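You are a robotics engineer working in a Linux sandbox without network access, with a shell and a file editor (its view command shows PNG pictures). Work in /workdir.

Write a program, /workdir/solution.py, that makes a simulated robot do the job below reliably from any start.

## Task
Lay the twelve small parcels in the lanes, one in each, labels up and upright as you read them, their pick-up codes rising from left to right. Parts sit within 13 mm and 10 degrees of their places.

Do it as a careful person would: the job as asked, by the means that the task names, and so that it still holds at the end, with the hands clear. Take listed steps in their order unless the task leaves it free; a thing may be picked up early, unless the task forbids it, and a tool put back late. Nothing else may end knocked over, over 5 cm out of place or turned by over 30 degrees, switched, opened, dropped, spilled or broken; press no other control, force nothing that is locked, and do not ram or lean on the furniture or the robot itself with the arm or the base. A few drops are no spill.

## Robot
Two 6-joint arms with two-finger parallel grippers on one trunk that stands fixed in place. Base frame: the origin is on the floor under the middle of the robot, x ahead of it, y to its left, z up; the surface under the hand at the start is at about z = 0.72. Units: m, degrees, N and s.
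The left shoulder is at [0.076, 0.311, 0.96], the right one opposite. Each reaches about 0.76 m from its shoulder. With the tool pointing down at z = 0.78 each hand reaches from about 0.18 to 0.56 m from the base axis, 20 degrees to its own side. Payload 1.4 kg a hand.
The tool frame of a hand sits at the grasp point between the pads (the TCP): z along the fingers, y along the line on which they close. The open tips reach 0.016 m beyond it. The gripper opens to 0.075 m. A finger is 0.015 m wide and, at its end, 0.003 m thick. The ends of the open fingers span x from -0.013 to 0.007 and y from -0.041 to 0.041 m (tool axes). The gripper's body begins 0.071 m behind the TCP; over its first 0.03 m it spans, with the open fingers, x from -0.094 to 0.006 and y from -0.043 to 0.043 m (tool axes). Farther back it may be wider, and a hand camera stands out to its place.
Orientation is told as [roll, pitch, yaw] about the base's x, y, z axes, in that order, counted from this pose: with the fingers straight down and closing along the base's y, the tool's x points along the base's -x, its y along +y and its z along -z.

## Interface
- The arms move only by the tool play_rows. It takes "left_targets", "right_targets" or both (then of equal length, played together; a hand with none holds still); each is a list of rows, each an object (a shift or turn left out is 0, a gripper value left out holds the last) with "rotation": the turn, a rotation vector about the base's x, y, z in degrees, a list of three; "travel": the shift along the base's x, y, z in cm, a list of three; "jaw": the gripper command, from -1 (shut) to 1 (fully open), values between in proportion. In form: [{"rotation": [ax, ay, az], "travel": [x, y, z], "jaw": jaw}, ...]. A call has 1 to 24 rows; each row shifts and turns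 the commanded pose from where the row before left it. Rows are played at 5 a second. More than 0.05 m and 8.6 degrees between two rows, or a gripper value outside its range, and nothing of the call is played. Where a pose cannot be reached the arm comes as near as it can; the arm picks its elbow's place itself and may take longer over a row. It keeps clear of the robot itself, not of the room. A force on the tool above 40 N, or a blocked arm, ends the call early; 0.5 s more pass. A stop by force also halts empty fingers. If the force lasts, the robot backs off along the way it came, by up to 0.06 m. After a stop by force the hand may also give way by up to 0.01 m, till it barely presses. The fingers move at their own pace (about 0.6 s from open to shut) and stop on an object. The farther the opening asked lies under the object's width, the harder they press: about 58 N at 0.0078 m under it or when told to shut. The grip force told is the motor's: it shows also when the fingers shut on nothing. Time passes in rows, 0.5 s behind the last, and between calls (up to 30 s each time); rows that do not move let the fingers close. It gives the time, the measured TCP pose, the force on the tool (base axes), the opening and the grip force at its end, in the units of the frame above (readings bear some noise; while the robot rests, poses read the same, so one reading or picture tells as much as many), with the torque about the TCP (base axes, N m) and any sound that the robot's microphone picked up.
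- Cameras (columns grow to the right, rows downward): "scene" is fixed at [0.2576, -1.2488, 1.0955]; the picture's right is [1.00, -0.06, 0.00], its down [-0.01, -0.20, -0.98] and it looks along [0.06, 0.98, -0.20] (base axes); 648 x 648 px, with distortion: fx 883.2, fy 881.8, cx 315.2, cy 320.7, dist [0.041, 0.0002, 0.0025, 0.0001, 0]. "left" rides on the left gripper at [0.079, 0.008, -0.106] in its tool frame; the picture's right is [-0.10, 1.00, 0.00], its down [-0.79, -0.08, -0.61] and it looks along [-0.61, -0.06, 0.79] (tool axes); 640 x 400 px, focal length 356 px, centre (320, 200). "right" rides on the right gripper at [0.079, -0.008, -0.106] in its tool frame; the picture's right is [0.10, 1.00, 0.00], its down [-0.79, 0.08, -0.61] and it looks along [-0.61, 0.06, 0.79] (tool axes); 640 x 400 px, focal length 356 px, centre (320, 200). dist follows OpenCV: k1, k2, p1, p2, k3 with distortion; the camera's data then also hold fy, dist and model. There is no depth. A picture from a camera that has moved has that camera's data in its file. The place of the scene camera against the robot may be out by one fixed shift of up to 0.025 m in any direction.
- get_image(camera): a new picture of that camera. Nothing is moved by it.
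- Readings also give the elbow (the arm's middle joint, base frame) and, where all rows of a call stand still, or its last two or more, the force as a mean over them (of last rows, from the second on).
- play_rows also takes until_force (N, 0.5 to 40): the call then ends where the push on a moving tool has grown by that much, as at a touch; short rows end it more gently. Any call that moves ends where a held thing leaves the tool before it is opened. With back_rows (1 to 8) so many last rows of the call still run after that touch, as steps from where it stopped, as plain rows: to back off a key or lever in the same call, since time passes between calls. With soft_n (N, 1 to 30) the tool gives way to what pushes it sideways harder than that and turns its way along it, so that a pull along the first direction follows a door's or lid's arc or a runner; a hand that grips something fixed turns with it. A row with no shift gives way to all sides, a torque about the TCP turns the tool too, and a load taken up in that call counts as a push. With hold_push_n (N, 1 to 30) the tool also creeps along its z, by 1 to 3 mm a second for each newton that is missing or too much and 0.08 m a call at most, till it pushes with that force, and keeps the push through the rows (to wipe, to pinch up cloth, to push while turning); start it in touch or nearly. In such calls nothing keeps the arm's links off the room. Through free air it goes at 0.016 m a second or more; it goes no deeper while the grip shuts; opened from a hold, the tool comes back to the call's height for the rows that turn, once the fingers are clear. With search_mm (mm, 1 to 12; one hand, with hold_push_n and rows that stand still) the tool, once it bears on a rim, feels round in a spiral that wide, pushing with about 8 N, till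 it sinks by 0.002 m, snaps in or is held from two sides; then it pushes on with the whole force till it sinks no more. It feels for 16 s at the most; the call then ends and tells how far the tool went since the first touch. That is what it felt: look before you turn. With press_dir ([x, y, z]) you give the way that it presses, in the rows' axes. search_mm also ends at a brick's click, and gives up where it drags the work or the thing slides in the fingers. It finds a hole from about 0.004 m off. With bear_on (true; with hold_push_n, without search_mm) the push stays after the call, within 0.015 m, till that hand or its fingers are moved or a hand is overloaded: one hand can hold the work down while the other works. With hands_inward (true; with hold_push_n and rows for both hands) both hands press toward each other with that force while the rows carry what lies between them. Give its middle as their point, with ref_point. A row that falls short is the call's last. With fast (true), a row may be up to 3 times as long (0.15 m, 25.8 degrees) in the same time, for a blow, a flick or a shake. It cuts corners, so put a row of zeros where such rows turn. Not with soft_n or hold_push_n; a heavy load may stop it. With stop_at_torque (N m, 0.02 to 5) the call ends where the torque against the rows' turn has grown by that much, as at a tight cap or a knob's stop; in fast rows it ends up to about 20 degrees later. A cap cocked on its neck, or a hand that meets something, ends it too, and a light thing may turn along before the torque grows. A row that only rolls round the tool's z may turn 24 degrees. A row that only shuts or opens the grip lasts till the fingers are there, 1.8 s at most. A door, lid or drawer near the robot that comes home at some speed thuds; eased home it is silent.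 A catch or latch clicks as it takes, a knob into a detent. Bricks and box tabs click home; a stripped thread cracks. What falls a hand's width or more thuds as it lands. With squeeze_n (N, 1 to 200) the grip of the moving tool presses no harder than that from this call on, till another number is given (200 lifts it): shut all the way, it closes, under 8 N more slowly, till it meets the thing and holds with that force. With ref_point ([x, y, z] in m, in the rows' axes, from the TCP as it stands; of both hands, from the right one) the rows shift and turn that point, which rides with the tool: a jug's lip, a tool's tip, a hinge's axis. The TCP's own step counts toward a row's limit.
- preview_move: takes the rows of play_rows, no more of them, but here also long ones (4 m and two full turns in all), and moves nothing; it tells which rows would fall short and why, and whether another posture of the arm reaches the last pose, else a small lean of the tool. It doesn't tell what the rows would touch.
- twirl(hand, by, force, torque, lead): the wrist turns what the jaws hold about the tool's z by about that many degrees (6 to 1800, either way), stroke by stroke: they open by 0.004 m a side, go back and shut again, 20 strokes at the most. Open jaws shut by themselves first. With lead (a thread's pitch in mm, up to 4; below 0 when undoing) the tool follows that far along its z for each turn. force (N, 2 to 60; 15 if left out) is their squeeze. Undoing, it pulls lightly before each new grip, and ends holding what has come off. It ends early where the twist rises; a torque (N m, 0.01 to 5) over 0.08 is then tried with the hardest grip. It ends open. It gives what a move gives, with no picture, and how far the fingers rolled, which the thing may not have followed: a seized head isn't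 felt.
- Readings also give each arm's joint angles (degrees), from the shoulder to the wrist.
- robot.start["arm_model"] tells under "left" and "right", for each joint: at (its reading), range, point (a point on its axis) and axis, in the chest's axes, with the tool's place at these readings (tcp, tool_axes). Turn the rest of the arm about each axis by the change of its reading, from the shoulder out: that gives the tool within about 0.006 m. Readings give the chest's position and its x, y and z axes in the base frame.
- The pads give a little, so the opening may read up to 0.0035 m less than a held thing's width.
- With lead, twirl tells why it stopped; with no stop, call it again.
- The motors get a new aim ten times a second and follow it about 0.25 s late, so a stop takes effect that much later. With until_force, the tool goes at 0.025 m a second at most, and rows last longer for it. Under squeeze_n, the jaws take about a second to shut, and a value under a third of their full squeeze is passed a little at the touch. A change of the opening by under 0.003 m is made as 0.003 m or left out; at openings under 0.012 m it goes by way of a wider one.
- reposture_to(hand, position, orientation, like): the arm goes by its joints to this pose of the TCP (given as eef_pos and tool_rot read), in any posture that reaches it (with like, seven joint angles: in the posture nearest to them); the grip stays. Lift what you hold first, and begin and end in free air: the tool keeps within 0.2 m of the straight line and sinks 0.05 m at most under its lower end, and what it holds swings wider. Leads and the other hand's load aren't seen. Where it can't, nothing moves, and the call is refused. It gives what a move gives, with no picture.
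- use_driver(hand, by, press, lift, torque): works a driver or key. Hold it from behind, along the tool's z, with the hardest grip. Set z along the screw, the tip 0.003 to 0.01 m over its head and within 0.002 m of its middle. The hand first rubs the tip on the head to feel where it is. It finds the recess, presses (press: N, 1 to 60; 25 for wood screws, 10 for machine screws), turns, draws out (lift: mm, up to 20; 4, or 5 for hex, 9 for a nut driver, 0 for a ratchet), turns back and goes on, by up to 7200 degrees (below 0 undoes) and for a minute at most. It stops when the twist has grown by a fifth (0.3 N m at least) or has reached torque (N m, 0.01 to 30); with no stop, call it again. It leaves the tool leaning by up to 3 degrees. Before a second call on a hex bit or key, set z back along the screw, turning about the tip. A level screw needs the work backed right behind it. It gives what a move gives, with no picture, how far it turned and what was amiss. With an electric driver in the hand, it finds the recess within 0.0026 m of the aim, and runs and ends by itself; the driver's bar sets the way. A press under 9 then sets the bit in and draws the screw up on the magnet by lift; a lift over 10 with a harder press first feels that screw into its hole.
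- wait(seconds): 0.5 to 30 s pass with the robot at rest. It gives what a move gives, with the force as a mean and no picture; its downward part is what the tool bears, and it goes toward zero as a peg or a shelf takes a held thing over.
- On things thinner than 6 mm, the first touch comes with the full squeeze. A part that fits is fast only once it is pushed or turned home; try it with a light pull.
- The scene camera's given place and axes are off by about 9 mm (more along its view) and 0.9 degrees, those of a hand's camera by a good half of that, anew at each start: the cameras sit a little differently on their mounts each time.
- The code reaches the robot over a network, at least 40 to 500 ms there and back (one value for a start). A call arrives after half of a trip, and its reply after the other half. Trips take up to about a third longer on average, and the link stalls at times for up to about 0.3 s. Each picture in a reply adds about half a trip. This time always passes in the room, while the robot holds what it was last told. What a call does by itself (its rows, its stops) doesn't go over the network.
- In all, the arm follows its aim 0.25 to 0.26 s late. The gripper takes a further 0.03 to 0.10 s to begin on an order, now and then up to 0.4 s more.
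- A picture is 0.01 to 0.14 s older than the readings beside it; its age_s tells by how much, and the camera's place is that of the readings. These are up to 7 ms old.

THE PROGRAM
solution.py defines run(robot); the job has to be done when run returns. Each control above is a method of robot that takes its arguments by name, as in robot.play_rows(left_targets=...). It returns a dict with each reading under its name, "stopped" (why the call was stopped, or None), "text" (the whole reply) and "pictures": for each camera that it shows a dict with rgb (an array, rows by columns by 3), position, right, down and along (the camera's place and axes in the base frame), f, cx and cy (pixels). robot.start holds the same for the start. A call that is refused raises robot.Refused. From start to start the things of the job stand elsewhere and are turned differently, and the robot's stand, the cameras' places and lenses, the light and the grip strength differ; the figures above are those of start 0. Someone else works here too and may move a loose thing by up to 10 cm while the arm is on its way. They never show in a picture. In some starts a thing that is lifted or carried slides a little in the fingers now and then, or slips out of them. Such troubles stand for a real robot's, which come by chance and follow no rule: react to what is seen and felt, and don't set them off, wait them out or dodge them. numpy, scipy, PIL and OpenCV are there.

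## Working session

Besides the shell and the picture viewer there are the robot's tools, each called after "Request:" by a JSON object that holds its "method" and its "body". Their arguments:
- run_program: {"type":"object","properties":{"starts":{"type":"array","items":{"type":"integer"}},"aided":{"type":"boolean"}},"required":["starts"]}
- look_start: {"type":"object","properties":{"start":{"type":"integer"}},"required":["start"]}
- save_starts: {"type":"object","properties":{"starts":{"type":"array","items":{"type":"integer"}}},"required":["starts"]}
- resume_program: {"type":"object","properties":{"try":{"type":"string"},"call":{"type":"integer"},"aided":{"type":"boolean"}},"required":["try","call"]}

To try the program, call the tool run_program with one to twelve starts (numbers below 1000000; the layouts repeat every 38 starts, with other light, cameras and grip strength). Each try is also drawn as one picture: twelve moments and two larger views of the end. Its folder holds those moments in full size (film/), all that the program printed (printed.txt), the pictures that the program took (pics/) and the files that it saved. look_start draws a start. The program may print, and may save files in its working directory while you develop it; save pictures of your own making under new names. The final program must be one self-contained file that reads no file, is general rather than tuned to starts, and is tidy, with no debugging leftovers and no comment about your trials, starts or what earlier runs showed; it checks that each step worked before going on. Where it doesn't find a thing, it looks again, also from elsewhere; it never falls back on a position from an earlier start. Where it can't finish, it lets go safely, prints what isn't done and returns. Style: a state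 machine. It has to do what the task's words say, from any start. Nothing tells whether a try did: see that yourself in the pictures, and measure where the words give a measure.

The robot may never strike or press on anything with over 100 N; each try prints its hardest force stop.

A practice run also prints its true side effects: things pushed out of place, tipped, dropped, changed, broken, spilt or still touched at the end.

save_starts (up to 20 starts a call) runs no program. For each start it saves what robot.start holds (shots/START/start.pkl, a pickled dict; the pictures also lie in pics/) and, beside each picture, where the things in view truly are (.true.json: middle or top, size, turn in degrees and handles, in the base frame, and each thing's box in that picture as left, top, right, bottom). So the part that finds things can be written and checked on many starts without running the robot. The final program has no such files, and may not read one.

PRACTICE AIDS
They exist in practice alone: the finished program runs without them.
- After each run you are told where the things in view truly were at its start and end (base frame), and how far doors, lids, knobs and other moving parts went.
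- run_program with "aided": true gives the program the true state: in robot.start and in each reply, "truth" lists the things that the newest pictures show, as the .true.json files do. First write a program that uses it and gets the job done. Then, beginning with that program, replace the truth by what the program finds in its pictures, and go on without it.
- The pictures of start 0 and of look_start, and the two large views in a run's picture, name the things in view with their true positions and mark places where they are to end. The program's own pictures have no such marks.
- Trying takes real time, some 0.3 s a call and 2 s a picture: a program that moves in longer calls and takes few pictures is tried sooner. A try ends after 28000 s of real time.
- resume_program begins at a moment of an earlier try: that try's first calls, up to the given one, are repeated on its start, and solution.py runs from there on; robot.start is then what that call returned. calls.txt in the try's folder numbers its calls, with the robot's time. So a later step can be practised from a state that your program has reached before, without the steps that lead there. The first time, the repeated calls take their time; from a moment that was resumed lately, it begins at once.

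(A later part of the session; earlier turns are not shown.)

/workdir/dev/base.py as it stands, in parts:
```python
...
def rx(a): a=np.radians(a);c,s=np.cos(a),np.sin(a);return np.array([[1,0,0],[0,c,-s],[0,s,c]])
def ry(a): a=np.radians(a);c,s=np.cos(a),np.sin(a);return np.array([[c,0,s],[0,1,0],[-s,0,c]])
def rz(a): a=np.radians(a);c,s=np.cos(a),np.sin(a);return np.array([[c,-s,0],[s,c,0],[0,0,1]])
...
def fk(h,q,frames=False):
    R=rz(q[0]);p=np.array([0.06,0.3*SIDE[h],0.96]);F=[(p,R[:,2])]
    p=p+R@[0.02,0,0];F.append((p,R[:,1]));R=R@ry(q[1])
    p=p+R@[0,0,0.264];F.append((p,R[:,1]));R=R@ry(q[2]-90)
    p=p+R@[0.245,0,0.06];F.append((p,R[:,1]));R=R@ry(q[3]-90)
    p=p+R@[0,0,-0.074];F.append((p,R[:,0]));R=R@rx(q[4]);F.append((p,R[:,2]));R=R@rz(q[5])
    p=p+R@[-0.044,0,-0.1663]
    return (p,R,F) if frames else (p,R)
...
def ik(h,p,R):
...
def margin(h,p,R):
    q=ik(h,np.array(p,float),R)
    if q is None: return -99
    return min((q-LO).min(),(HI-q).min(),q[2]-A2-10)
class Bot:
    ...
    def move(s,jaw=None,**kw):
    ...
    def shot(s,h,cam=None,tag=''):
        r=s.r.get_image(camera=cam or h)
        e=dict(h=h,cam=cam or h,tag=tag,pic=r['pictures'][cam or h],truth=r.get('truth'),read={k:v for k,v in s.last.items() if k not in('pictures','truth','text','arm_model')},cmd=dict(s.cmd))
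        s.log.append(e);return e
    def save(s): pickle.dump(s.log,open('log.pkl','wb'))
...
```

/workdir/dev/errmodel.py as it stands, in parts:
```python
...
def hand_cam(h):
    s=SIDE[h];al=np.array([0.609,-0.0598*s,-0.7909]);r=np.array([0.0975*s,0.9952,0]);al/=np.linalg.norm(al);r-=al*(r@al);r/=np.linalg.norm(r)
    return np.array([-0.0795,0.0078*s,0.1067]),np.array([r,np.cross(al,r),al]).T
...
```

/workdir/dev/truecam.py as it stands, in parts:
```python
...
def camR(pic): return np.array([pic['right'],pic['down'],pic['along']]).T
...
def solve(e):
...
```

View /workdir/tmp/a.png

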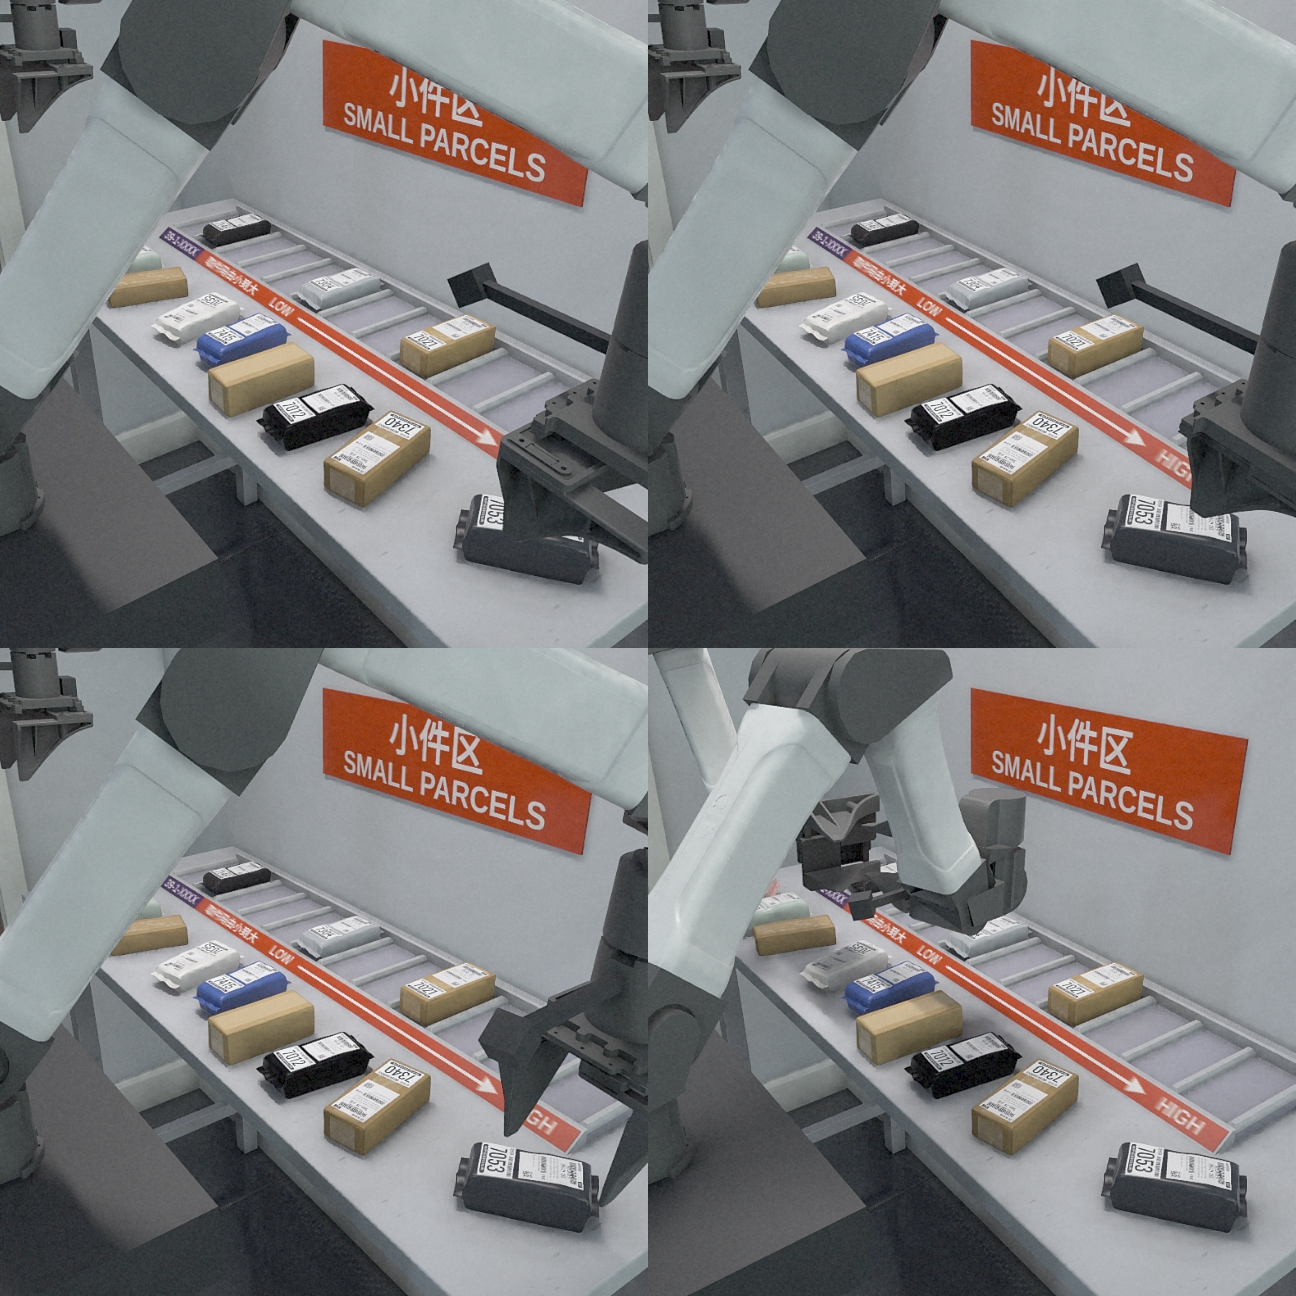

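```bash
mkdir -p /workdir/src; cd /workdir; cat > src/10_geometry.py <<'EOF'
import itertools
import math
from dataclasses import dataclass, field

import cv2
import numpy as np
from scipy.spatial.transform import Rotation

# ----------------------------------------------------------------------------
# Geometry. Poses are 4 x 4 matrices; lengths are in metres, angles in degrees.
#
# Table frame:  origin on the table top under the middle of the rack, x away
#               from the robot, y to the left, z up.
# Hand frame:   at the grasp point; z up the fingers, y the closing line, the
#               camera on the -x side.
# Parcel frame: at its middle; z out of the labelled face, x to the head of
#               the writing.
# ----------------------------------------------------------------------------

SIDE = {"left": 1, "right": -1}
TABLE_HEIGHT = 0.72

LANES = 12
LANE_PITCH = 0.072
LANE_FLOOR = 0.012
RACK_END = 0.438
RACK_FRONT, RACK_BACK = -0.094, 0.073
DIVIDER_TOP, DIVIDER_HALF = 0.020, 0.0036
SIGN_FOOT, SIGN_HEAD = (-0.0930, 0.0020), (-0.0730, 0.0170)  # x, z of the sloped strip
SIGN_RED = (-0.438, 0.307)                                   # y span of its red part


def shift(x=0.0, y=0.0, z=0.0):
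    pose = np.eye(4)
    pose[:3, 3] = x, y, z
    return pose


def turn(axis, degrees):
    i, j = {"x": (1, 2), "y": (2, 0), "z": (0, 1)}[axis]
    c, s = math.cos(math.radians(degrees)), math.sin(math.radians(degrees))
    pose = np.eye(4)
    pose[i, i], pose[i, j], pose[j, i], pose[j, j] = c, -s, s, c
    return pose


def nudge(six):
    """The pose of a shift and a rotation vector."""
    pose = shift(*six[:3])
    pose[:3, :3] = cv2.Rodrigues(np.radians(six[3:6]))[0]
    return pose


def inverse(pose):
    back = np.eye(4)
    back[:3, :3] = pose[:3, :3].T
    back[:3, 3] = -pose[:3, :3].T @ pose[:3, 3]
    return back


def apply(pose, points):
    return np.asarray(points) @ pose[:3, :3].T + pose[:3, 3]


def between(start, end):
    """The shift and the rotation vector from one pose to another, in their common frame."""
    twist = Rotation.from_matrix(end[:3, :3] @ start[:3, :3].T).as_rotvec(degrees=True)
    return np.r_[end[:3, 3] - start[:3, 3], twist]


def moved(pose, six):
    """The counterpart of `between`."""
    out = nudge(six) @ pose
    out[:3, 3] = pose[:3, 3] + six[:3]
    return out


def apart(a, b):
    """The distance and the angle between two poses."""
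    six = between(a, b)
    return np.linalg.norm(six[:3]), np.linalg.norm(six[3:])


def heading(pose):
    return math.degrees(math.atan2(pose[1, 0], pose[0, 0]))


def wrap(degrees):
    return (degrees + 180.0) % 360.0 - 180.0


def lane_y(lane):
    return ((LANES - 1) / 2 - lane) * LANE_PITCH


# ----------------------------------------------------------------------------
# Arm kinematics, in the frame of the arm's own shoulder
# ----------------------------------------------------------------------------

SHOULDER = {hand: shift(0.06, 0.3 * side, 0.96) for hand, side in SIDE.items()}
JOINT_LOW = np.array([-148.0, -88.0, 22.0, -88.0, -88.0, -118.0])
JOINT_HIGH = np.array([148.0, 118.0, 175.0, 88.0, 88.0, 118.0])
SHOULDER_OUT, UPPER_ARM, FOREARM, ELBOW_CRANK, WRIST = 0.02, 0.264, 0.245, 0.06, 0.074
WRIST_IN_HAND = np.array([0.044, 0.0, 0.1663])


def forward(q):
    return (turn("z", q[0]) @ shift(x=SHOULDER_OUT) @ turn("y", q[1]) @ shift(z=UPPER_ARM)
            @ turn("y", q[2] - 90) @ shift(FOREARM, 0, ELBOW_CRANK) @ turn("y", q[3] - 90)
            @ shift(z=-WRIST) @ turn("x", q[4]) @ turn("z", q[5]) @ shift(*-WRIST_IN_HAND))


def joints_for(pose):
    """The joint angles for a pose of the hand; beyond its reach the arm is left stretched."""
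    x, y, z = apply(pose, WRIST_IN_HAND)
    swing = math.degrees(math.atan2(y, x))
    local = turn("z", -swing) @ pose
    pitch = math.atan2(local[0, 2], local[2, 2])
    out = math.hypot(x, y) - SHOULDER_OUT + WRIST * math.sin(pitch)
    up = z + WRIST * math.cos(pitch)
    forearm = math.hypot(FOREARM, ELBOW_CRANK)
    cosine = (out ** 2 + up ** 2 - UPPER_ARM ** 2 - forearm ** 2) / (2 * UPPER_ARM * forearm)
    bend = math.acos(max(-1.0, min(1.0, cosine)))
    lift = math.atan2(out, up) - math.atan2(forearm * math.sin(bend),
                                            UPPER_ARM + forearm * math.cos(bend))
    elbow = bend + math.atan2(ELBOW_CRANK, FOREARM)
    return np.r_[swing, np.degrees([lift, elbow, pitch + math.pi - lift - elbow,
                                    math.asin(max(-1.0, min(1.0, -local[1, 2]))),
                                    math.atan2(local[1, 0], local[1, 1])])]


def joint_room(q):
    return min((q - JOINT_LOW).min(), (JOINT_HIGH - q).min())


EOF
cat > dev/collect.py <<'EOF'
import sys; sys.path.insert(0,'/workdir/dev')
from base import *
import cv2
from errmodel import hand_cam
def jpath(b,h,p,R,n=6):
    q0=ik(h,*b.cmd[h]);q1=ik(h,np.array(p),R)
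    n=int(np.ceil(abs(q1-q0).max()/15))+1
    return [fk(h,q0+(q1-q0)*t) for t in np.linspace(0,1,n+1)[1:]]+[(np.array(p),R)]
def red_pts(pic):
    im=cv2.blur(pic['rgb'],(3,3)).astype(float);m=(im[...,0]-im[...,1])/(im.sum(2)+20)>0.28
    v,u=np.nonzero(m);d=np.c_[(u-319.5)/356.2,(v-199.5)/356.2,np.ones(len(u))]@np.array([pic['right'],pic['down'],pic['along']])
    P=pic['position']+d*((0.73-pic['position'][2])/d[:,2])[:,None];return P[(d[:,2]<0)&(P[:,0]<0.75)]
def view_pose(h,tg,pitch,yaw,roll,dist,X):
    c,Rc=hand_cam(h)
    for k in range(12):
        R=rz(yaw)@ry(pitch-3*k)@rx(roll);d=R@ry(-24)@[0,0,-1.];p=np.array(tg)-d*dist-R@c
        cam=p+R@c
        if margin(h,p,R)>3 and (p+R@[0.15,0,0.166])[0]<X+0.09 and p[2]>0.82 and (cam[0]>0.2 or cam[2]>0.92) and p[0]>0.2: return p,R
    return None
PLAN=[(-.20,.46,15,0,0,.31),(-.05,.38,5,0,0,.30),(-.20,.30,12,-25,0,.31),(-.04,.22,-28,0,0,.27),(-.19,.15,15,20,0,.31),(-.05,.08,0,-30,0,.30),(-.19,.0,12,0,0,.31),(-.08,.05,-10,-65,0,.28),(-.1,.2,0,0,25,.32),(-.10,.36,-10,60,0,.28)]
def run(robot):
    b=Bot(robot)
    b.move(left=jpath(b,'left',[.27,.28,1.0],np.eye(3)),right=jpath(b,'right',[.27,-.28,1.0],np.eye(3)))
    for h in SIDE: b.shot(h,tag='open')
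    b.move(left=[b.cmd['left']]*3,right=[b.cmd['right']]*3,jaw=-.65)
    P={h:red_pts(b.shot(h,tag='first')['pic']) for h in SIDE}
    xs={h:np.median(P[h][:,0]) for h in SIDE};X=np.mean(list(xs.values()))+0.083
    P={h:P[h][abs(P[h][:,0]-xs[h])<0.06] for h in SIDE}
    ys=(np.percentile(P['left'][:,1],99.5)-.307,np.percentile(P['right'][:,1],.5)+.438);Y=np.mean(ys);print('rack',X,Y,xs,ys)
    order={'left':[0,1,2,3,4,5,6,7,8,9],'right':[6,7,5,4,3,2,1,0,9,8]}
    for k in range(10):
        tg={}
        for h in SIDE:
            x,y,pitch,yaw,roll,dist=PLAN[order[h][k]];s=SIDE[h]
            v=view_pose(h,[X+x,Y+s*y,0.745],pitch,yaw*s,-roll*s,dist,X)
            if v is None: print('no pose',h,k);continue
            tg[h]=jpath(b,h,*v)
        if not tg: continue
        b.move(**tg)
        if 'out of reach' in b.last['text']: print(k,[l for l in b.last['text'].split('\n') if 'reach' in l])
        for h in tg: b.shot(h)
    b.save()
    if PROBE:
      b.move(left=jpath(b,'left',[.27,.35,1.0],np.eye(3)),right=jpath(b,'right',[.4,-.3,.9],np.eye(3)),jaw=1)
      for y in (-.5,-.3,-.1,.05):
        for z in (.745,.81):
          out=[]
          for pt,yaw in ((0,0),(-15,0),(-30,0),(0,90),(0,-90),(-20,-70),(15,0)):
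            p0,R0=b.cmd['right'];R=rz(yaw)@ry(pt)
            r=robot.preview_move(right_targets=[{'travel':((np.array([.38,y,z])-p0)*100).tolist(),'rotation':Rot.from_matrix(R@R0.T).as_rotvec(degrees=True).tolist()}]+[{'travel':[-1,0,0]}]*23)['text']
            import re
            m=re.search(r'\(row (\d+): ([^;]*);',r)
            out.append('%s/%s: %s'%(pt,yaw,'%.2f %s'%(.38-.01*(int(m[1])-1),m[2][-9:]) if m else 'ok'))
          print(y,z,' | '.join(out))
PROBE=False
EOF
cat > solution.py <<'EOF'
import sys; sys.path.insert(0,'/workdir/dev')
import collect
def run(robot):
    collect.PROBE=abs(robot.start['left_eef_pos'][0]-0.3307)<1e-4
    collect.run(robot)
EOF
```

```text
(no output)
```

Request:
{"method": "run_program", "body": {"starts": [0,4,15,20,21,22,28,32,33,35,26,19]}}

```text
start 0: the program ran to its end; ended at 59 s after 93 calls; force stops 0; side effects: none; picture: runs/007_start0/film.png
truly, at the start (base frame, m): 
truly, at the end (base frame, m): 
rack 0.5823312726386157 0.03307267435135611 {'left': np.float64(0.4613588128363764), 'right': np.float64(0.5373037324408552)} (np.float64(0.03276366587831042), np.float64(0.03338168282440179))
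-0.5 0.745 0/0: ok | -15/0: ok | -30/0: ok | 0/90: 0.34 shoulder) | 0/-90: 0.18 ot's body | -20/-70: 0.22 ot's body | 15/0: ok
-0.5 0.81 0/0: ok | -15/0: ok | -30/0: ok | 0/90: 0.34 shoulder) | 0/-90: ok | -20/-70: ok | 15/0: ok
-0.3 0.745 0/0: 0.25 ot's body | -15/0: 0.29 ot's body | -30/0: 0.31 ot's body | 0/90: 0.22 ot's body | 0/-90: 0.22 ot's body | -20/-70: 0.22 ot's body | 15/0: 0.16 ot's body
-0.3 0.81 0/0: 0.22 ot's body | -15/0: 0.22 ot's body | -30/0: 0.29 ot's body | 0/90: 0.22 ot's body | 0/-90: 0.22 ot's body | -20/-70: 0.22 ot's body | 15/0: 0.19 ot's body
-0.1 0.745 0/0: 0.25 ot's body | -15/0: 0.29 ot's body | -30/0: 0.31 ot's body | 0/90: 0.22 ot's body | 0/-90: 0.34 shoulder) | -20/-70: 0.26 shoulder) | 15/0: 0.15 ot's body
-0.1 0.81 0/0: 0.16 ot's body | -15/0: 0.18 ot's body | -30/0: 0.29 ot's body | 0/90: 0.22 ot's body | 0/-90: 0.34 shoulder) | -20/-70: 0.26 shoulder) | 15/0: 0.17 ot's body
0.05 0.745 0/0: 0.25 ot's body | -15/0: 0.29 ot's body | -30/0: 0.31 ot's body | 0/90: 0.22 ot's body | 0/-90: 0.38 shoulder) | -20/-70: 0.38 shoulder) | 15/0: 0.38 shoulder)
0.05 0.81 0/0: 0.16 ot's body | -15/0: 0.18 ot's body | -30/0: 0.29 ot's body | 0/90: 0.22 ot's body | 0/-90: 0.38 shoulder) | -20/-70: 0.38 shoulder) | 15/0: 0.38 shoulder)

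start 4: the program ran to its end; ended at 36 s after 34 calls; force stops 0; side effects: none; picture: runs/007_start4/film.png
truly, at the start (base frame, m): 
truly, at the end (base frame, m): 
rack 0.4393270553114193 -0.04877432299250839 {'left': np.float64(0.3660774989450088), 'right': np.float64(0.3465766116778297)} (np.float64(-0.055288040227659874), np.float64(-0.042260605757356906))
no pose left 3
no pose right 4

start 15: the program ran to its end; ended at 35 s after 36 calls; force stops 0; side effects: none; picture: runs/007_start15/film.png
truly, at the start (base frame, m): 
truly, at the end (base frame, m): 
rack 0.5841719750240149 0.0422473864886756 {'left': np.float64(0.507893742758686), 'right': np.float64(0.49445020728934375)} (np.float64(0.02447538812013378), np.float64(0.06001938485721742))

start 20: the program ran to its end; ended at 38 s after 36 calls; force stops 0; side effects: none; picture: runs/007_start20/film.png
truly, at the start (base frame, m): 
truly, at the end (base frame, m): 
rack 0.5447662206484011 -0.05713199026461202 {'left': np.float64(0.4716636693266546), 'right': np.float64(0.4518687719701477)} (np.float64(-0.10406360653295588), np.float64(-0.010200373996268164))

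start 21: the program ran to its end; ended at 37 s after 36 calls; force stops 0; side effects: none; picture: runs/007_start21/film.png
truly, at the start (base frame, m): 
truly, at the end (base frame, m): 
rack 0.5353607018831297 0.05482264208150536 {'left': np.float64(0.4305100277841044), 'right': np.float64(0.4742113759821549)} (np.float64(0.04536583061943111), np.float64(0.06427945354357961))

start 22: the program ran to its end; ended at 36 s after 36 calls; force stops 0; side effects: none; picture: runs/007_start22/film.png
truly, at the start (base frame, m): 
truly, at the end (base frame, m): 
rack 0.6408485479649764 -0.0386555879489075 {'left': np.float64(0.5615610045200505), 'right': np.float64(0.5541360914099023)} (np.float64(-0.04542254542717289), np.float64(-0.03188863047064211))

start 28: the program ran to its end; ended at 38 s after 36 calls; force stops 0; side effects: none; picture: runs/007_start28/film.png
truly, at the start (base frame, m): small parcel middle [0.317, -0.234, 0.737], turned -74.0 degrees; small parcel middle [0.47, -0.23, 0.75], turned -90.0 degrees; small parcel middle [0.264, 0.063, 0.734], turned 93.0 degrees; small parcel middle [0.269, -0.5, 0.741], turned -2.0 degrees; small parcel middle [0.259, 0.144, 0.735], turned 83.0 degrees; small parcel middle [0.283, 0.415, 0.738], turned -116.0 degrees; small parcel middle [0.47, 0.274, 0.747], turned -90.0 degrees; small parcel middle [0.268, -0.15, 0.741], turned 88.0 degrees; small parcel middle [0.271, 0.263, 0.739], turned -115.0 degrees; small parcel middle [0.47, -0.014, 0.746], turned -90.0 degrees; small parcel middle [0.273, -0.336, 0.737], turned 100.0 degrees; small parcel middle [0.286, -0.072, 0.739], turned 96.0 degrees
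truly, at the end (base frame, m): small parcel middle [0.317, -0.234, 0.737], turned -74.0 degrees; small parcel middle [0.47, -0.23, 0.75], turned -90.0 degrees; small parcel middle [0.264, 0.063, 0.734], turned 93.0 degrees; small parcel middle [0.269, -0.5, 0.741], turned -2.0 degrees; small parcel middle [0.259, 0.144, 0.735], turned 83.0 degrees; small parcel middle [0.283, 0.415, 0.738], turned -116.0 degrees; small parcel middle [0.47, 0.274, 0.747], turned -90.0 degrees; small parcel middle [0.268, -0.15, 0.741], turned 88.0 degrees; small parcel middle [0.271, 0.263, 0.739], turned -115.0 degrees; small parcel middle [0.47, -0.014, 0.746], turned -90.0 degrees; small parcel middle [0.273, -0.336, 0.737], turned 100.0 degrees; small parcel middle [0.286, -0.072, 0.739], turned 96.0 degrees
rack 0.4567191399299771 -0.0567274160832026 {'left': np.float64(0.3554510101171921), 'right': np.float64(0.391987269742762)} (np.float64(-0.06417732018447017), np.float64(-0.04927751198193503))

start 32: the program ran to its end; ended at 49 s after 36 calls; force stops 0; side effects: none; picture: runs/007_start32/film.png
truly, at the start (base frame, m): 
truly, at the end (base frame, m): 
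rack 0.522235139029937 0.16845163093488688 {'left': np.float64(0.4284999147768195), 'right': np.float64(0.4499703632830546)} (np.float64(0.17295561749137112), np.float64(0.16394764437840265))

start 33: the program ran to its end; ended at 37 s after 35 calls; force stops 0; side effects: none; picture: runs/007_start33/film.png
truly, at the start (base frame, m): 
truly, at the end (base frame, m): 
rack 0.6444977169602528 0.13333646815129527 {'left': np.float64(0.55359023960584), 'right': np.float64(0.5694051943146659)} (np.float64(0.11255679533452978), np.float64(0.15411614096806076))
no pose right 0

start 35: the program ran to its end; ended at 39 s after 36 calls; force stops 0; side effects: none; picture: runs/007_start35/film.png
truly, at the start (base frame, m): small parcel middle [0.289, -0.127, 0.737], turned -90.0 degrees; small parcel middle [0.567, -0.115, 0.738], turned 180.0 degrees; small parcel middle [0.291, 0.127, 0.734], turned 71.0 degrees; small parcel middle [0.275, -0.329, 0.741], turned -107.0 degrees; small parcel middle [0.281, 0.258, 0.735], turned 69.0 degrees; small parcel middle [0.304, 0.48, 0.738], turned -153.0 degrees; small parcel middle [0.47, 0.374, 0.747], turned -90.0 degrees; small parcel middle [0.287, -0.048, 0.741], turned 92.0 degrees; small parcel middle [0.279, 0.356, 0.739], turned -90.0 degrees; small parcel middle [0.47, 0.086, 0.746], turned -90.0 degrees; small parcel middle [0.3, -0.223, 0.737], turned 94.0 degrees; small parcel middle [0.282, 0.031, 0.739], turned -94.0 degrees
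truly, at the end (base frame, m): small parcel middle [0.289, -0.127, 0.737], turned -90.0 degrees; small parcel middle [0.567, -0.115, 0.738], turned 180.0 degrees; small parcel middle [0.291, 0.127, 0.734], turned 71.0 degrees; small parcel middle [0.275, -0.329, 0.741], turned -107.0 degrees; small parcel middle [0.281, 0.258, 0.735], turned 69.0 degrees; small parcel middle [0.304, 0.48, 0.738], turned -153.0 degrees; small parcel middle [0.47, 0.374, 0.747], turned -90.0 degrees; small parcel middle [0.287, -0.048, 0.741], turned 92.0 degrees; small parcel middle [0.279, 0.356, 0.739], turned -90.0 degrees; small parcel middle [0.47, 0.086, 0.746], turned -90.0 degrees; small parcel middle [0.3, -0.223, 0.737], turned 94.0 degrees; small parcel middle [0.282, 0.031, 0.739], turned -94.0 degrees
rack 0.47176655090075337 0.054515742286421975 {'left': np.float64(0.4024635145480495), 'right': np.float64(0.3750695872534572)} (np.float64(0.05243333266603478), np.float64(0.05659815190680917))

start 26: the program ran to its end; ended at 45 s after 36 calls; force stops 0; side effects: none; picture: runs/007_start26/film.png
truly, at the start (base frame, m): small parcel middle [0.367, -0.008, 0.737], turned -89.0 degrees; small parcel middle [0.57, -0.03, 0.75], turned -90.0 degrees; small parcel middle [0.364, 0.3, 0.734], turned 89.0 degrees; small parcel middle [0.377, -0.29, 0.741], turned -116.0 degrees; small parcel middle [0.396, 0.374, 0.735], turned 88.0 degrees; small parcel middle [0.377, 0.588, 0.738], turned 131.0 degrees; small parcel middle [0.57, 0.474, 0.747], turned -90.0 degrees; small parcel middle [0.389, 0.071, 0.741], turned 92.0 degrees; small parcel middle [0.379, 0.463, 0.739], turned 97.0 degrees; small parcel middle [0.57, 0.186, 0.746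], turned -90.0 degrees; small parcel middle [0.392, -0.156, 0.737], turned 83.0 degrees; small parcel middle [0.357, 0.169, 0.739], turned -93.0 degrees
truly, at the end (base frame, m): small parcel middle [0.367, -0.008, 0.737], turned -89.0 degrees; small parcel middle [0.57, -0.03, 0.75], turned -90.0 degrees; small parcel middle [0.364, 0.3, 0.734], turned 89.0 degrees; small parcel middle [0.377, -0.29, 0.741], turned -116.0 degrees; small parcel middle [0.396, 0.374, 0.735], turned 88.0 degrees; small parcel middle [0.377, 0.588, 0.738], turned 131.0 degrees; small parcel middle [0.57, 0.474, 0.747], turned -90.0 degrees; small parcel middle [0.389, 0.071, 0.741], turned 92.0 degrees; small parcel middle [0.379, 0.463, 0.739], turned 97.0 degrees; small parcel middle [0.57, 0.186, 0.746], turned -90.0 degrees; small parcel middle [0.392, -0.156, 0.737], turned 83.0 degrees; small parcel middle [0.357, 0.169, 0.739], turned -93.0 degrees
truly, parts that move: door lever turns from 0 (shut) to 40 (open) degrees: -0 at the start, -0 to -0 on the way, -0 at the end
rack 0.5883119736003256 0.1495505737744262 {'left': np.float64(0.4761163922985812), 'right': np.float64(0.53450755490207)} (np.float64(0.13970146247388843), np.float64(0.159399685074964))

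start 19: the program ran to its end; ended at 39 s after 36 calls; force stops 0; side effects: none; picture: runs/007_start19/film.png
truly, at the start (base frame, m): 
truly, at the end (base frame, m): 
rack 0.509110879227496 0.05905989598995556 {'left': np.float64(0.44176346732179705), 'right': np.float64(0.4104582911331949)} (np.float64(0.04957629111052109), np.float64(0.06854350086939004))
```

```bash
cd /workdir/dev; python3 - <<'EOF'
from errmodel import *
import cv2
from sfm import finger_mask
L,C,R,X,cnt,T,err=pickle.load(open('../runs/005_start24/al.pkl','rb'))
# wall: lower edge of the red wall sign, seen from many places
rays=[]
for i,e in enumerate(L):
    if cnt[i]<60: continue
    im=cv2.blur(e['pic']['rgb'],(3,3)).astype(float);m=(im[...,0]-im[...,1])/(im.sum(2)+20)>0.28
    v,u=np.nonzero(m);d=np.c_[(u-319.5)/356.2,(v-199.5)/356.2,np.ones(len(u))]@R[i].T
    sl=d[:,2]/d[:,0];z=C[i][2]+sl*(0.6-C[i][0]);k=(z>0.8)&(d[:,0]>0)
    if k.sum()>1500: rays.append((C[i][0],C[i][2],np.percentile(sl[k],0.3)))
r=np.array(rays);A=np.c_[r[:,2],-np.ones(len(r))];b=r[:,2]*r[:,0]-r[:,1]
x=least_squares(lambda x:(A@x-b)*1000,[.6,.9],loss='soft_l1');print('wall sign x,z',x.x*1000-[470,720],len(r),x.fun.std())
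# camera in hand: constant within a run?
for run in ('007_start0','007_start4'):
    L=pickle.load(open(f'../runs/{run}/log.pkl','rb'))
    o=np.array([np.r_[rpy(e['read']['left_tool_rot']).T@(e['pic']['position']-e['read']['left_eef_pos'])*1000,Rot.from_matrix(rpy(e['read']['left_tool_rot']).T@camR(e['pic'])@hand_cam('left')[1].T).as_rotvec(degrees=True)] for e in L if e['h']=='left'])
    print(o.mean(0),o.std(0))
    print(np.array([np.r_[(np.array(e['read']['left_eef_pos'])-e['cmd']['left'][0])*1000,Rot.from_matrix(rpy(e['read']['left_tool_rot'])@e['cmd']['left'][1].T).as_rotvec(degrees=True)] for e in L if e['h']=='left']).T)
ims=[]
for run in ('007_start33',):
    L=pickle.load(open(f'../runs/{run}/log.pkl','rb'))
    ims+=[cv2.resize(e['pic']['rgb'][::-1,::-1,::-1],None,fx=.6,fy=.6,interpolation=cv2.INTER_AREA) for e in L if e['h']=='left']
cv2.imwrite('../tmp/a.png',np.vstack([np.hstack(ims[i:i+4]) for i in range(0,12,4)]))
EOF
```

```text
wall sign x,z [124.74 201.23] 9 0.3670950355279648
[-80.1    8.43 106.54  -0.01  -0.02  -0.01] [0.36 0.36 0.14 0.03 0.02 0.03]
[[ 0.9   0.8  -1.43 -1.    0.01 -0.06 -1.66 -1.27 -1.04 -0.41 -1.08 -1.11]
 [-0.8  -0.6  -1.27  0.03  0.15  0.43  1.69  1.17 -0.67 -0.13 -0.16  0.28]
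 [ 0.8   0.8   0.79  2.2  -1.03 -0.74  1.07  0.89 -1.6   1.84 -1.74 -1.26]
 [-0.1   0.1  -0.1  -0.1  -0.09  0.09  0.44  0.14  0.3   0.27  0.2  -0.16]
 [ 0.   -0.1  -0.1  -0.    0.26  0.2  -0.05  0.04  0.1   0.13  0.5   0.32]
 [-0.3   0.1   0.22 -0.    0.34 -0.15  0.12  0.31 -0.22  0.4  -0.1  -0.27]]
[-79.79   7.31 106.44   0.01   0.05   0.06] [0.22 0.28 0.24 0.05 0.03 0.03]
[[ 0.3   0.    0.69 -1.85  2.71  0.17 -1.8   1.75 -0.6   1.13 -0.51]
 [ 0.3   0.6  -1.03  0.77 -1.71  1.77  2.27  2.17 -0.58 -0.41  0.02]
 [ 0.3  -0.5   0.86  0.77 -0.53  0.36  0.94 -0.33 -1.06 -0.14 -0.16]
 [-0.    0.   -0.1   0.2  -0.18 -0.11  0.   -0.1   0.19 -0.    0.1 ]
 [-0.2  -0.2  -0.2  -0.    0.08 -0.25  0.   -0.5   0.31 -0.3   0.17]
 [-0.1   0.   -0.07 -0.12 -0.06  0.05  0.4  -0.28  0.17 -0.3  -0.27]]
```

View /workdir/tmp/a.png

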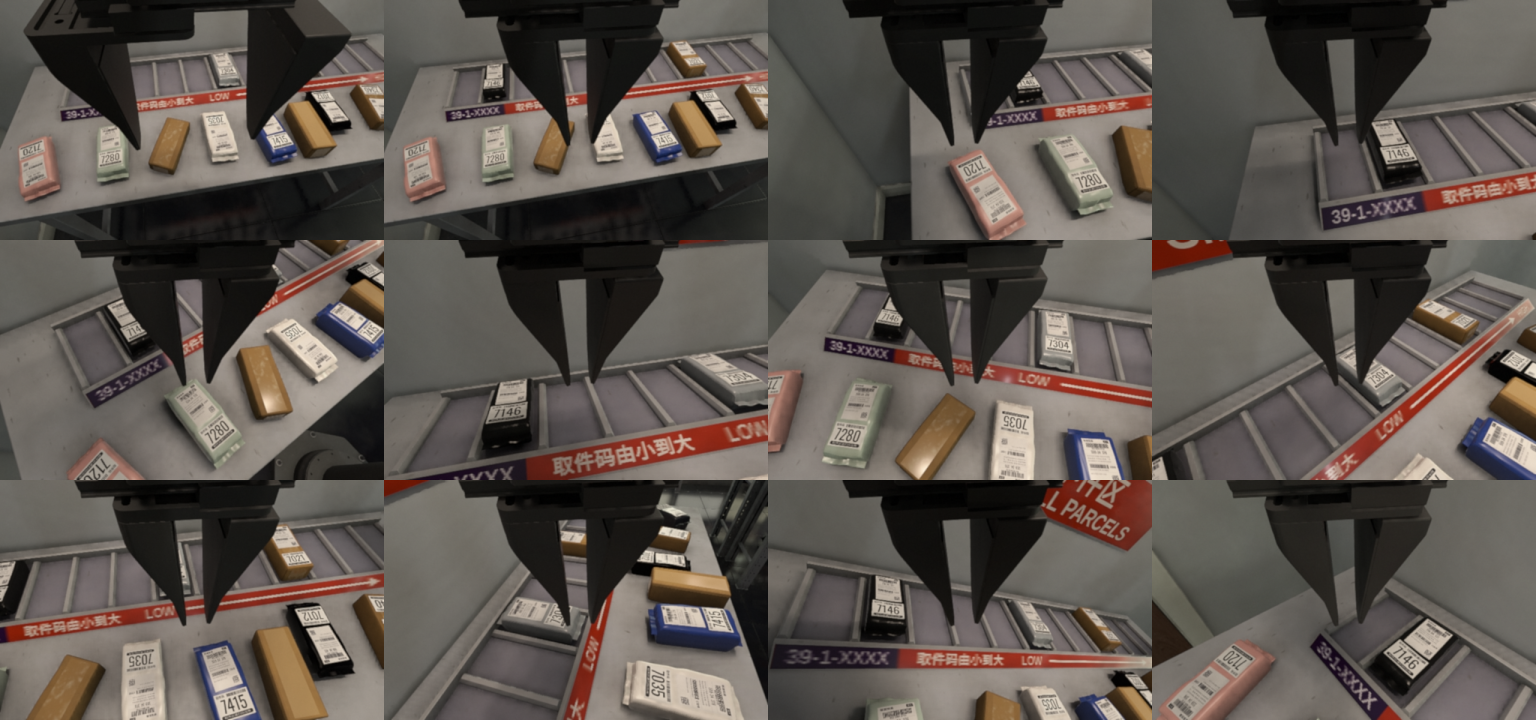

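```bash
cd /workdir; python3 - <<'EOF'
import re
s=open('src/10_geometry.py').read()
s=s.replace("TABLE_HEIGHT = 0.72\n","TABLE_HEIGHT = 0.72\nTABLE_FRONT, TABLE_END, WALL = -0.300, 0.549, 0.125\n")
open('src/10_geometry.py','w').write(s)
EOF
cat > src/20_calibration.py <<'EOF'
# ----------------------------------------------------------------------------
# Pictures from the hand cameras
# ----------------------------------------------------------------------------

def camera_mount(side):
    along = np.array([0.609, -0.0598 * side, -0.7909])
    right = np.array([0.0975 * side, 0.9952, 0.0])
    mount = shift(-0.0798, 0.0078 * side, 0.1066)
    mount[:3, :3] = Rotation.from_matrix(np.c_[right, np.cross(along, right), along]).as_matrix()
    return mount


CAMERA_MOUNT = {hand: camera_mount(side) for hand, side in SIDE.items()}

# Corners of the left finger, y counted from its pad.
FINGER = np.array([[-0.007, 0.0, -0.016], [0.007, 0.0, -0.016], [-0.007, 0.003, -0.016],
                   [-0.007, 0.0, 0.070], [0.060, 0.0, 0.060], [0.094, 0.0, 0.070],
                   [-0.007, 0.028, 0.055], [0.060, 0.028, 0.060]])
GRIPPER_ROW = 318  # below this row a picture shows the gripper's body


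class View:
    """A picture and the true pose of the camera that took it."""

    def __init__(self, hand, picture, gap):
        self.hand, self.gap, self.rgb = hand, gap, picture["rgb"]
        self.lens = np.array([[picture["f"], 0, picture["cx"] - 0.5],
                              [0, picture["f"], picture["cy"] - 0.5], [0, 0, 1]])
        told = shift(*picture["position"])
        told[:3, :3] = Rotation.from_matrix(
            np.c_[picture["right"], picture["down"], picture["along"]]).as_matrix()
        self.joints = joints_for(inverse(SHOULDER[hand]) @ told @ inverse(CAMERA_MOUNT[hand]))
        self.slack = np.zeros(6)
        self.pose = self.hand_pose = self.colour = self.grey = None

    def place(self, calibration):
        self.hand_pose = calibration.hand_pose(self.hand, self.joints)
        self.pose = moved(self.hand_pose @ calibration.mount(self.hand), self.slack)

    def hide_gripper(self, mount, margin):
        """Prepares the colour and grey pictures, with NaN where the gripper is seen."""
        hidden = np.zeros(self.rgb.shape[:2], np.uint8)
        hidden[GRIPPER_ROW:] = 1
        for side in (1, -1):
            corners = (FINGER + [0, self.gap / 2, 0]) * [1, side, 1]
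            pixels = apply(inverse(mount), corners) @ self.lens.T
            outline = cv2.convexHull((pixels[:, :2] / pixels[:, 2:]).astype(np.int32))
            cv2.fillConvexPoly(hidden, outline, 1)
            cv2.polylines(hidden, [outline], True, 1, 2 * margin)
        self.colour = self.rgb.astype(np.float32)
        self.colour[hidden > 0] = np.nan
        self.grey = self.colour.mean(axis=2)

    @property
    def eye(self):
        return self.pose[:3, 3]

    def pixels(self, points):
        local = apply(inverse(self.pose), points) @ self.lens.T
        return np.where(local[..., 2:] > 0.02, local[..., :2] / np.maximum(local[..., 2:], 0.02), -9)

    def rays(self, pixels):
        return np.c_[pixels, np.ones(len(pixels))] @ np.linalg.inv(self.lens).T @ self.pose[:3, :3].T

    def sample(self, image, points):
        """The values of one of this view's images at a two-dimensional array of points."""
        return cv2.remap(image, self.pixels(points).astype(np.float32), None, cv2.INTER_LINEAR,
                         borderValue=(np.nan,) * 3)

    def red(self):
        """1 where the red of the rack's strip is seen, 0 elsewhere, NaN on the gripper."""
        colour = cv2.GaussianBlur(self.colour, (3, 3), 0)
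        share = (colour[..., 0] - colour[..., 1]) / (colour.sum(axis=2) + 20)
        return np.where(np.isnan(share), np.nan, share > 0.26).astype(np.float32)


# ----------------------------------------------------------------------------
# Calibration: the rack's known edges tell where the arms truly are
# ----------------------------------------------------------------------------

class Calibration:
    """Maps between what the motors read and true poses in the table frame.

    Its values are the rack's x, y and turn before the robot and, for each arm,
    the shoulder's pose (6), five joint zeros, the sag of two wrist joints and
    the camera's seat on its mount (6).
    """

    ARM_GUESS = np.r_[np.zeros(11), -0.9, -1.0, np.zeros(6)]
    ARM_SPREAD = np.r_[[0.01] * 3, [1.5] * 3, 0.7, 0.7, 2.5, 2.5, 4.0, 0.5, 0.7,
                       [0.004] * 3, [0.5] * 3]
    VIEW_SPREAD = np.r_[[0.0004] * 3, [0.08] * 3]

    def __init__(self, rack_x=0.0, rack_y=0.0):
        self.guess = np.r_[rack_x, rack_y, 0.0, self.ARM_GUESS, self.ARM_GUESS]
        self.spread = np.r_[0.05, 0.08, 3.0, self.ARM_SPREAD, self.ARM_SPREAD]
        self.adopt(self.guess.copy())

    def adopt(self, values):
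        self.values = values
        self.arm = dict(zip(SIDE, values[3:].reshape(2, -1)))
        stand = turn("z", -values[2]) @ shift(-values[0], -values[1], -TABLE_HEIGHT)
        self.shoulder = {hand: stand @ SHOULDER[hand] @ nudge(self.arm[hand][:6]) for hand in SIDE}
        self.from_table = {hand: inverse(pose) for hand, pose in self.shoulder.items()}

    def mount(self, hand):
        return moved(CAMERA_MOUNT[hand], self.arm[hand][13:])

    def joint_error(self, hand, q):
        arm = self.arm[hand]
        pitch = math.radians(q[1] + q[2] + q[3] - 180)
        return np.array([0, arm[6], arm[7], arm[8] + arm[11] * math.sin(pitch),
                         arm[9] + arm[12] * math.sin(math.radians(q[4])) * math.cos(pitch), arm[10]])

    def hand_pose(self, hand, q):
        return self.shoulder[hand] @ forward(q + self.joint_error(hand, q))

    def joints(self, hand, pose):
        """The readings of the joints at which the hand truly has this pose."""
        q = joints_for(self.from_table[hand] @ pose)
        return q - self.joint_error(hand, q - self.joint_error(hand, q))

    def fit(self, views):
        """Fits all values to the views, from coarse to fine; tells whether they agree."""
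        stages = [(strip_sides, 0.060, 12.0), (strip_sides, 0.020, 3.0), (strip_outline, 0.020, 3.0),
                  (rack_edges, 0.016, 2.0), (rack_edges, 0.006, 1.0), (rack_edges, 0.003, 0.6)]
        for view in views:
            view.hide_gripper(self.mount(view.hand), 22)
            view.place(self)
        for finder, reach, scatter in stages:
            sightings = [finder(view, reach) for view in views]
            for softness in (6.0, 3.0, 1.5, 1.0, 1.0):
                misses = self.improve(views, sightings, scatter * softness)
        return all(sum((abs(miss) < 1.0).sum() for view, miss in zip(views, misses)
                       if view.hand == hand) > 300 for hand in SIDE)

    def improve(self, views, sightings, scatter):
        """One robust Gauss-Newton step; returns each view's misses in pixels."""
        count = len(self.values)
        spread = np.r_[self.spread, np.tile(self.VIEW_SPREAD, len(views))]
        offset = np.r_[self.values - self.guess, np.ravel([view.slack for view in views])]
        normal, gradient = np.eye(len(spread)), offset / spread
        slopes = self.camera_slopes(views)
        misses = []
        for index, (view, (points, alongs, pixels)) in enumerate(zip(views, sightings)):
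            rays = view.rays(pixels)
            rays *= view.lens[0, 0] / np.linalg.norm(rays, axis=1, keepdims=True)
            planes = np.cross(points - view.eye, alongs)
            lengths = np.linalg.norm(planes, axis=1, keepdims=True)
            miss = (rays * planes / lengths).sum(axis=1)
            by_pose = np.c_[np.cross(rays, alongs), np.radians(np.cross(rays, planes))] / lengths
            slope = np.zeros((len(miss), len(spread)))
            slope[:, :count] = by_pose @ slopes[index]
            slope[:, count + 6 * index:count + 6 * index + 6] = by_pose * self.VIEW_SPREAD
            weight = 0.5 / scatter ** 2 / (1 + (miss / scatter) ** 2) ** 2
            normal += slope.T @ (slope * weight[:, None])
            gradient += slope.T @ (miss * weight)
            misses.append(miss)
        step = -np.linalg.solve(normal, gradient) * spread
        self.adopt(self.values + step[:count])
        for view, slack in zip(views, step[count:].reshape(-1, 6)):
            view.slack += slack
            view.place(self)
        return misses

    def camera_slopes(self, views):
        """How each view's camera moves when a value changes by its spread."""
        values, poses = self.values, [view.pose for view in views]
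        slopes = np.zeros((len(views), 6, len(values)))
        for column, change in enumerate(np.diag(self.spread)):
            self.adopt(values + 1e-3 * change)
            for index, view in enumerate(views):
                view.place(self)
                slopes[index, :, column] = between(poses[index], view.pose) / 1e-3
        self.adopt(values)
        for view in views:
            view.place(self)
        return slopes


X_AXIS, Y_AXIS, Z_AXIS = np.eye(3)
SIGN_SLOPE = np.array([SIGN_HEAD[0] - SIGN_FOOT[0], 0, SIGN_HEAD[1] - SIGN_FOOT[1]])
SIGN_SLOPE /= np.linalg.norm(SIGN_SLOPE)
SCAN_STEP = 0.0005


def scan(view, image, points, along, across, reach):
    """Profiles of an image across an edge at the given points, and the offsets they cover."""
    offsets = np.arange(-round(reach / SCAN_STEP), round(reach / SCAN_STEP) + 1) * SCAN_STEP
    lines = points[:, None] + offsets[:, None] * across
    profiles = np.mean([view.sample(image, lines + aside * along)
                        for aside in (-0.002, -0.001, 0, 0.001, 0.002)], axis=0)
    return profiles, offsets


def sighting(view, points, along, across, offsets, found):
    """Points of an edge, its direction there and the pixels at which it was seen."""
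    seen = view.pixels(points + offsets[:, None] * across)
    return points[found], np.tile(along, (found.sum(), 1)), seen[found]


def together(parts):
    return tuple(np.concatenate(column) for column in zip(*parts))


def red_border(view, red, points, along, outward, reach, blank):
    """Where the red ends going outward, if a stretch without red is in view beyond."""
    profiles, offsets = scan(view, red, points, along, outward, reach + blank)
    last = profiles.shape[1] - 1 - np.argmax(profiles[:, ::-1] > 0.5, axis=1)
    beyond = last[:, None] + np.arange(1, round(blank / SCAN_STEP))
    padded = np.pad(profiles, ((0, 0), (0, beyond.shape[1] + 1)), constant_values=np.nan)
    found = ~np.isnan(np.take_along_axis(padded, beyond, axis=1)).any(axis=1)
    return sighting(view, points, along, outward, offsets[last], found)


def strip_line(x_z, ys):
    return np.c_[np.full(len(ys), x_z[0]), ys, np.full(len(ys), x_z[1])]


def strip_sides(view, reach):
    red, ys = view.red(), np.arange(SIGN_RED[0], SIGN_RED[1], 0.015)
    return together([
        red_border(view, red, strip_line(SIGN_FOOT, ys), Y_AXIS, -SIGN_SLOPE, reach, 0.006),
        red_border(view, red, strip_line(SIGN_HEAD, ys), Y_AXIS, SIGN_SLOPE, reach, 0.006)])


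def strip_outline(view, reach):
    red, parts = view.red(), [strip_sides(view, reach)]
    for y, outward in zip(SIGN_RED, (-Y_AXIS, Y_AXIS)):
        points = strip_line(SIGN_FOOT, [y]) + np.linspace(0.005, 0.020, 8)[:, None] * SIGN_SLOPE
        parts.append(red_border(view, red, points, SIGN_SLOPE, outward, 0.12, 0.035))
    return together(parts)


def brightness_edge(view, image, points, along, across, reach, half_width=None):
    """Finds a rise in brightness along `across`, or a bright bar of the given half width."""
    bar = round((half_width or 0) / SCAN_STEP)
    profiles, offsets = scan(view, image, points, along, across, reach + (bar + 5) * SCAN_STEP)
    level = np.log(profiles + 15)
    rise = sum(level[:, 4 + k:level.shape[1] - 4 + k] - level[:, 4 - k:level.shape[1] - 4 - k]
               for k in (1, 2, 3)) / 3
    if bar:
        up, down = np.maximum(rise[:, :-2 * bar], 0), np.maximum(-rise[:, 2 * bar:], 0)
        rise = np.sqrt(up * down)
    offsets = offsets[4 + bar:len(offsets) - 4 - bar]
    found = ~np.isnan(rise).any(axis=1)
    rise = np.nan_to_num(rise)
    peak = np.argmax(rise[:, 1:-1], axis=1) + 1
    before, top, after = (rise[np.arange(len(rise)), peak + k] for k in (-1, 0, 1))
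    found &= (top > 0.025) & (top > before) & (top > after)
    fine = (before - after) / np.minimum(2 * (before + after - 2 * top), -1e-6)
    return sighting(view, points, along, across, offsets[peak] + fine * SCAN_STEP, found)


def rack_edges(view, reach):
    green = np.ascontiguousarray(view.colour[..., 1])
    ys = np.arange(-RACK_END + 0.01, RACK_END, 0.015)
    bars = np.array([[x, lane_y(lane - 0.5), DIVIDER_TOP] for lane in range(LANES + 1)
                     for x in np.arange(-0.052, 0.05, 0.012)])
    bars = bars[abs(bars[:, 1] - view.eye[1]) < 0.8 * view.eye[2]]
    front = strip_line((TABLE_FRONT, 0), np.arange(-TABLE_END + 0.02, TABLE_END, 0.015))
    parts = [brightness_edge(view, green, front, Y_AXIS, X_AXIS, reach)]
    if len(bars):
        parts.append(brightness_edge(view, green, bars, X_AXIS, Y_AXIS, reach, DIVIDER_HALF))
    if reach > 0.004:
        return together(parts + [strip_outline(view, reach)])
    for x_z, outward in ((SIGN_FOOT, -SIGN_SLOPE), (SIGN_HEAD, SIGN_SLOPE)):
        parts.append(brightness_edge(view, green, strip_line(x_z, ys), Y_AXIS, outward, reach))
    return together(parts)


def locate_rack(views):
    """The rack's rough x and y before the robot from one view of each hand, or None."""
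    strips = {}
    for view in views:
        view.place(Calibration())
        view.hide_gripper(CAMERA_MOUNT[view.hand], 0)
        rays = view.rays(np.argwhere(view.red() > 0.5)[:, ::-1])
        rays = rays[rays[:, 2] < -0.3]
        points = view.eye + rays * ((SIGN_HEAD[1] / 2 - view.eye[2]) / rays[:, 2:])
        if len(points) < 300:
            return None
        nearest = np.percentile(points[:, 0], 10)
        strips[view.hand] = points[points[:, 0] < nearest + 0.09]
    x = np.mean([np.median(points[:, 0]) for points in strips.values()])
    ends = np.percentile(strips["left"][:, 1], 99.5) + np.percentile(strips["right"][:, 1], 0.5)
    return x - (SIGN_FOOT[0] + SIGN_HEAD[0]) / 2, (ends - sum(SIGN_RED)) / 2


EOF
cat > dev/lib.py <<'EOF'
import glob,pickle,sys,time
for _f in sorted(glob.glob('/workdir/src/[1-9]*.py')): exec(compile(open(_f).read(),_f,'exec'))
np.set_printoptions(precision=2,suppress=True,linewidth=220)
def load_views(run):
    L=pickle.load(open(f'/workdir/runs/{run}/log.pkl','rb'))
    V=[View(e['h'],e['pic'],e['read'][e['h']+'_finger_gap']) for e in L]
    for v,e in zip(V,L): v.tag=e['tag']
    return V
def sheet(ims,cols,name='a',scale=1):
    ims=[np.clip(np.nan_to_num(i),0,255).astype(np.uint8) for i in ims]
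    ims=[cv2.cvtColor(i,cv2.COLOR_GRAY2BGR) if i.ndim==2 else i[...,::-1] for i in ims]
    ims+=[np.zeros_like(ims[0])]*(-len(ims)%cols)
    m=np.vstack([np.hstack(ims[i:i+cols]) for i in range(0,len(ims),cols)])
    cv2.imwrite(f'/workdir/tmp/{name}.png',cv2.resize(m,None,fx=scale,fy=scale,interpolation=cv2.INTER_AREA if scale<1 else cv2.INTER_CUBIC))
EOF
cat > dev/t_front.py <<'EOF'
exec(open('/workdir/dev/lib.py').read())
L,C,R,X,cnt,T,err=pickle.load(open('/workdir/runs/005_start24/al.pkl','rb'))
V=load_views('005_start24');LL=pickle.load(open('/workdir/runs/005_start24/log.pkl','rb'))
V=[v for v,e in zip(V,LL) if e['tag'] in('','start','jaw1')]
A=[];B=[]
for v,c,r,n in zip(V,C,R,cnt):
    if n<60: continue
    v.pose=shift(*(c-[.47,0,.72]));v.pose[:3,:3]=r;v.hide_gripper(CAMERA_MOUNT[v.hand],22)
    front = strip_line((TABLE_FRONT, 0), np.arange(-.5,.5, 0.015))
    p,a,px=brightness_edge(v,v.grey,front,Y_AXIS,X_AXIS,0.03)
    if len(p)>5:
        d=v.rays(px);P=v.eye-d*(v.eye[2]/d[:,2:]);A.append((v.eye[0],np.median(P[:,0])))
print(np.array(sorted(A)).T*1000)
EOF
python3 dev/t_front.py
```

```text
[[-410.63 -366.67 -358.99 -356.54 -352.61 -348.86 -340.12 -314.05 -307.03 -294.46 -283.27 -259.49 -247.38 -246.8  -243.72 -212.6  -163.53]
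 [-298.46 -306.44 -269.91 -272.62 -275.41 -278.94 -284.74 -296.15 -296.17 -295.7  -295.52 -295.49 -295.48 -295.65 -295.43 -295.85 -295.67]]
```

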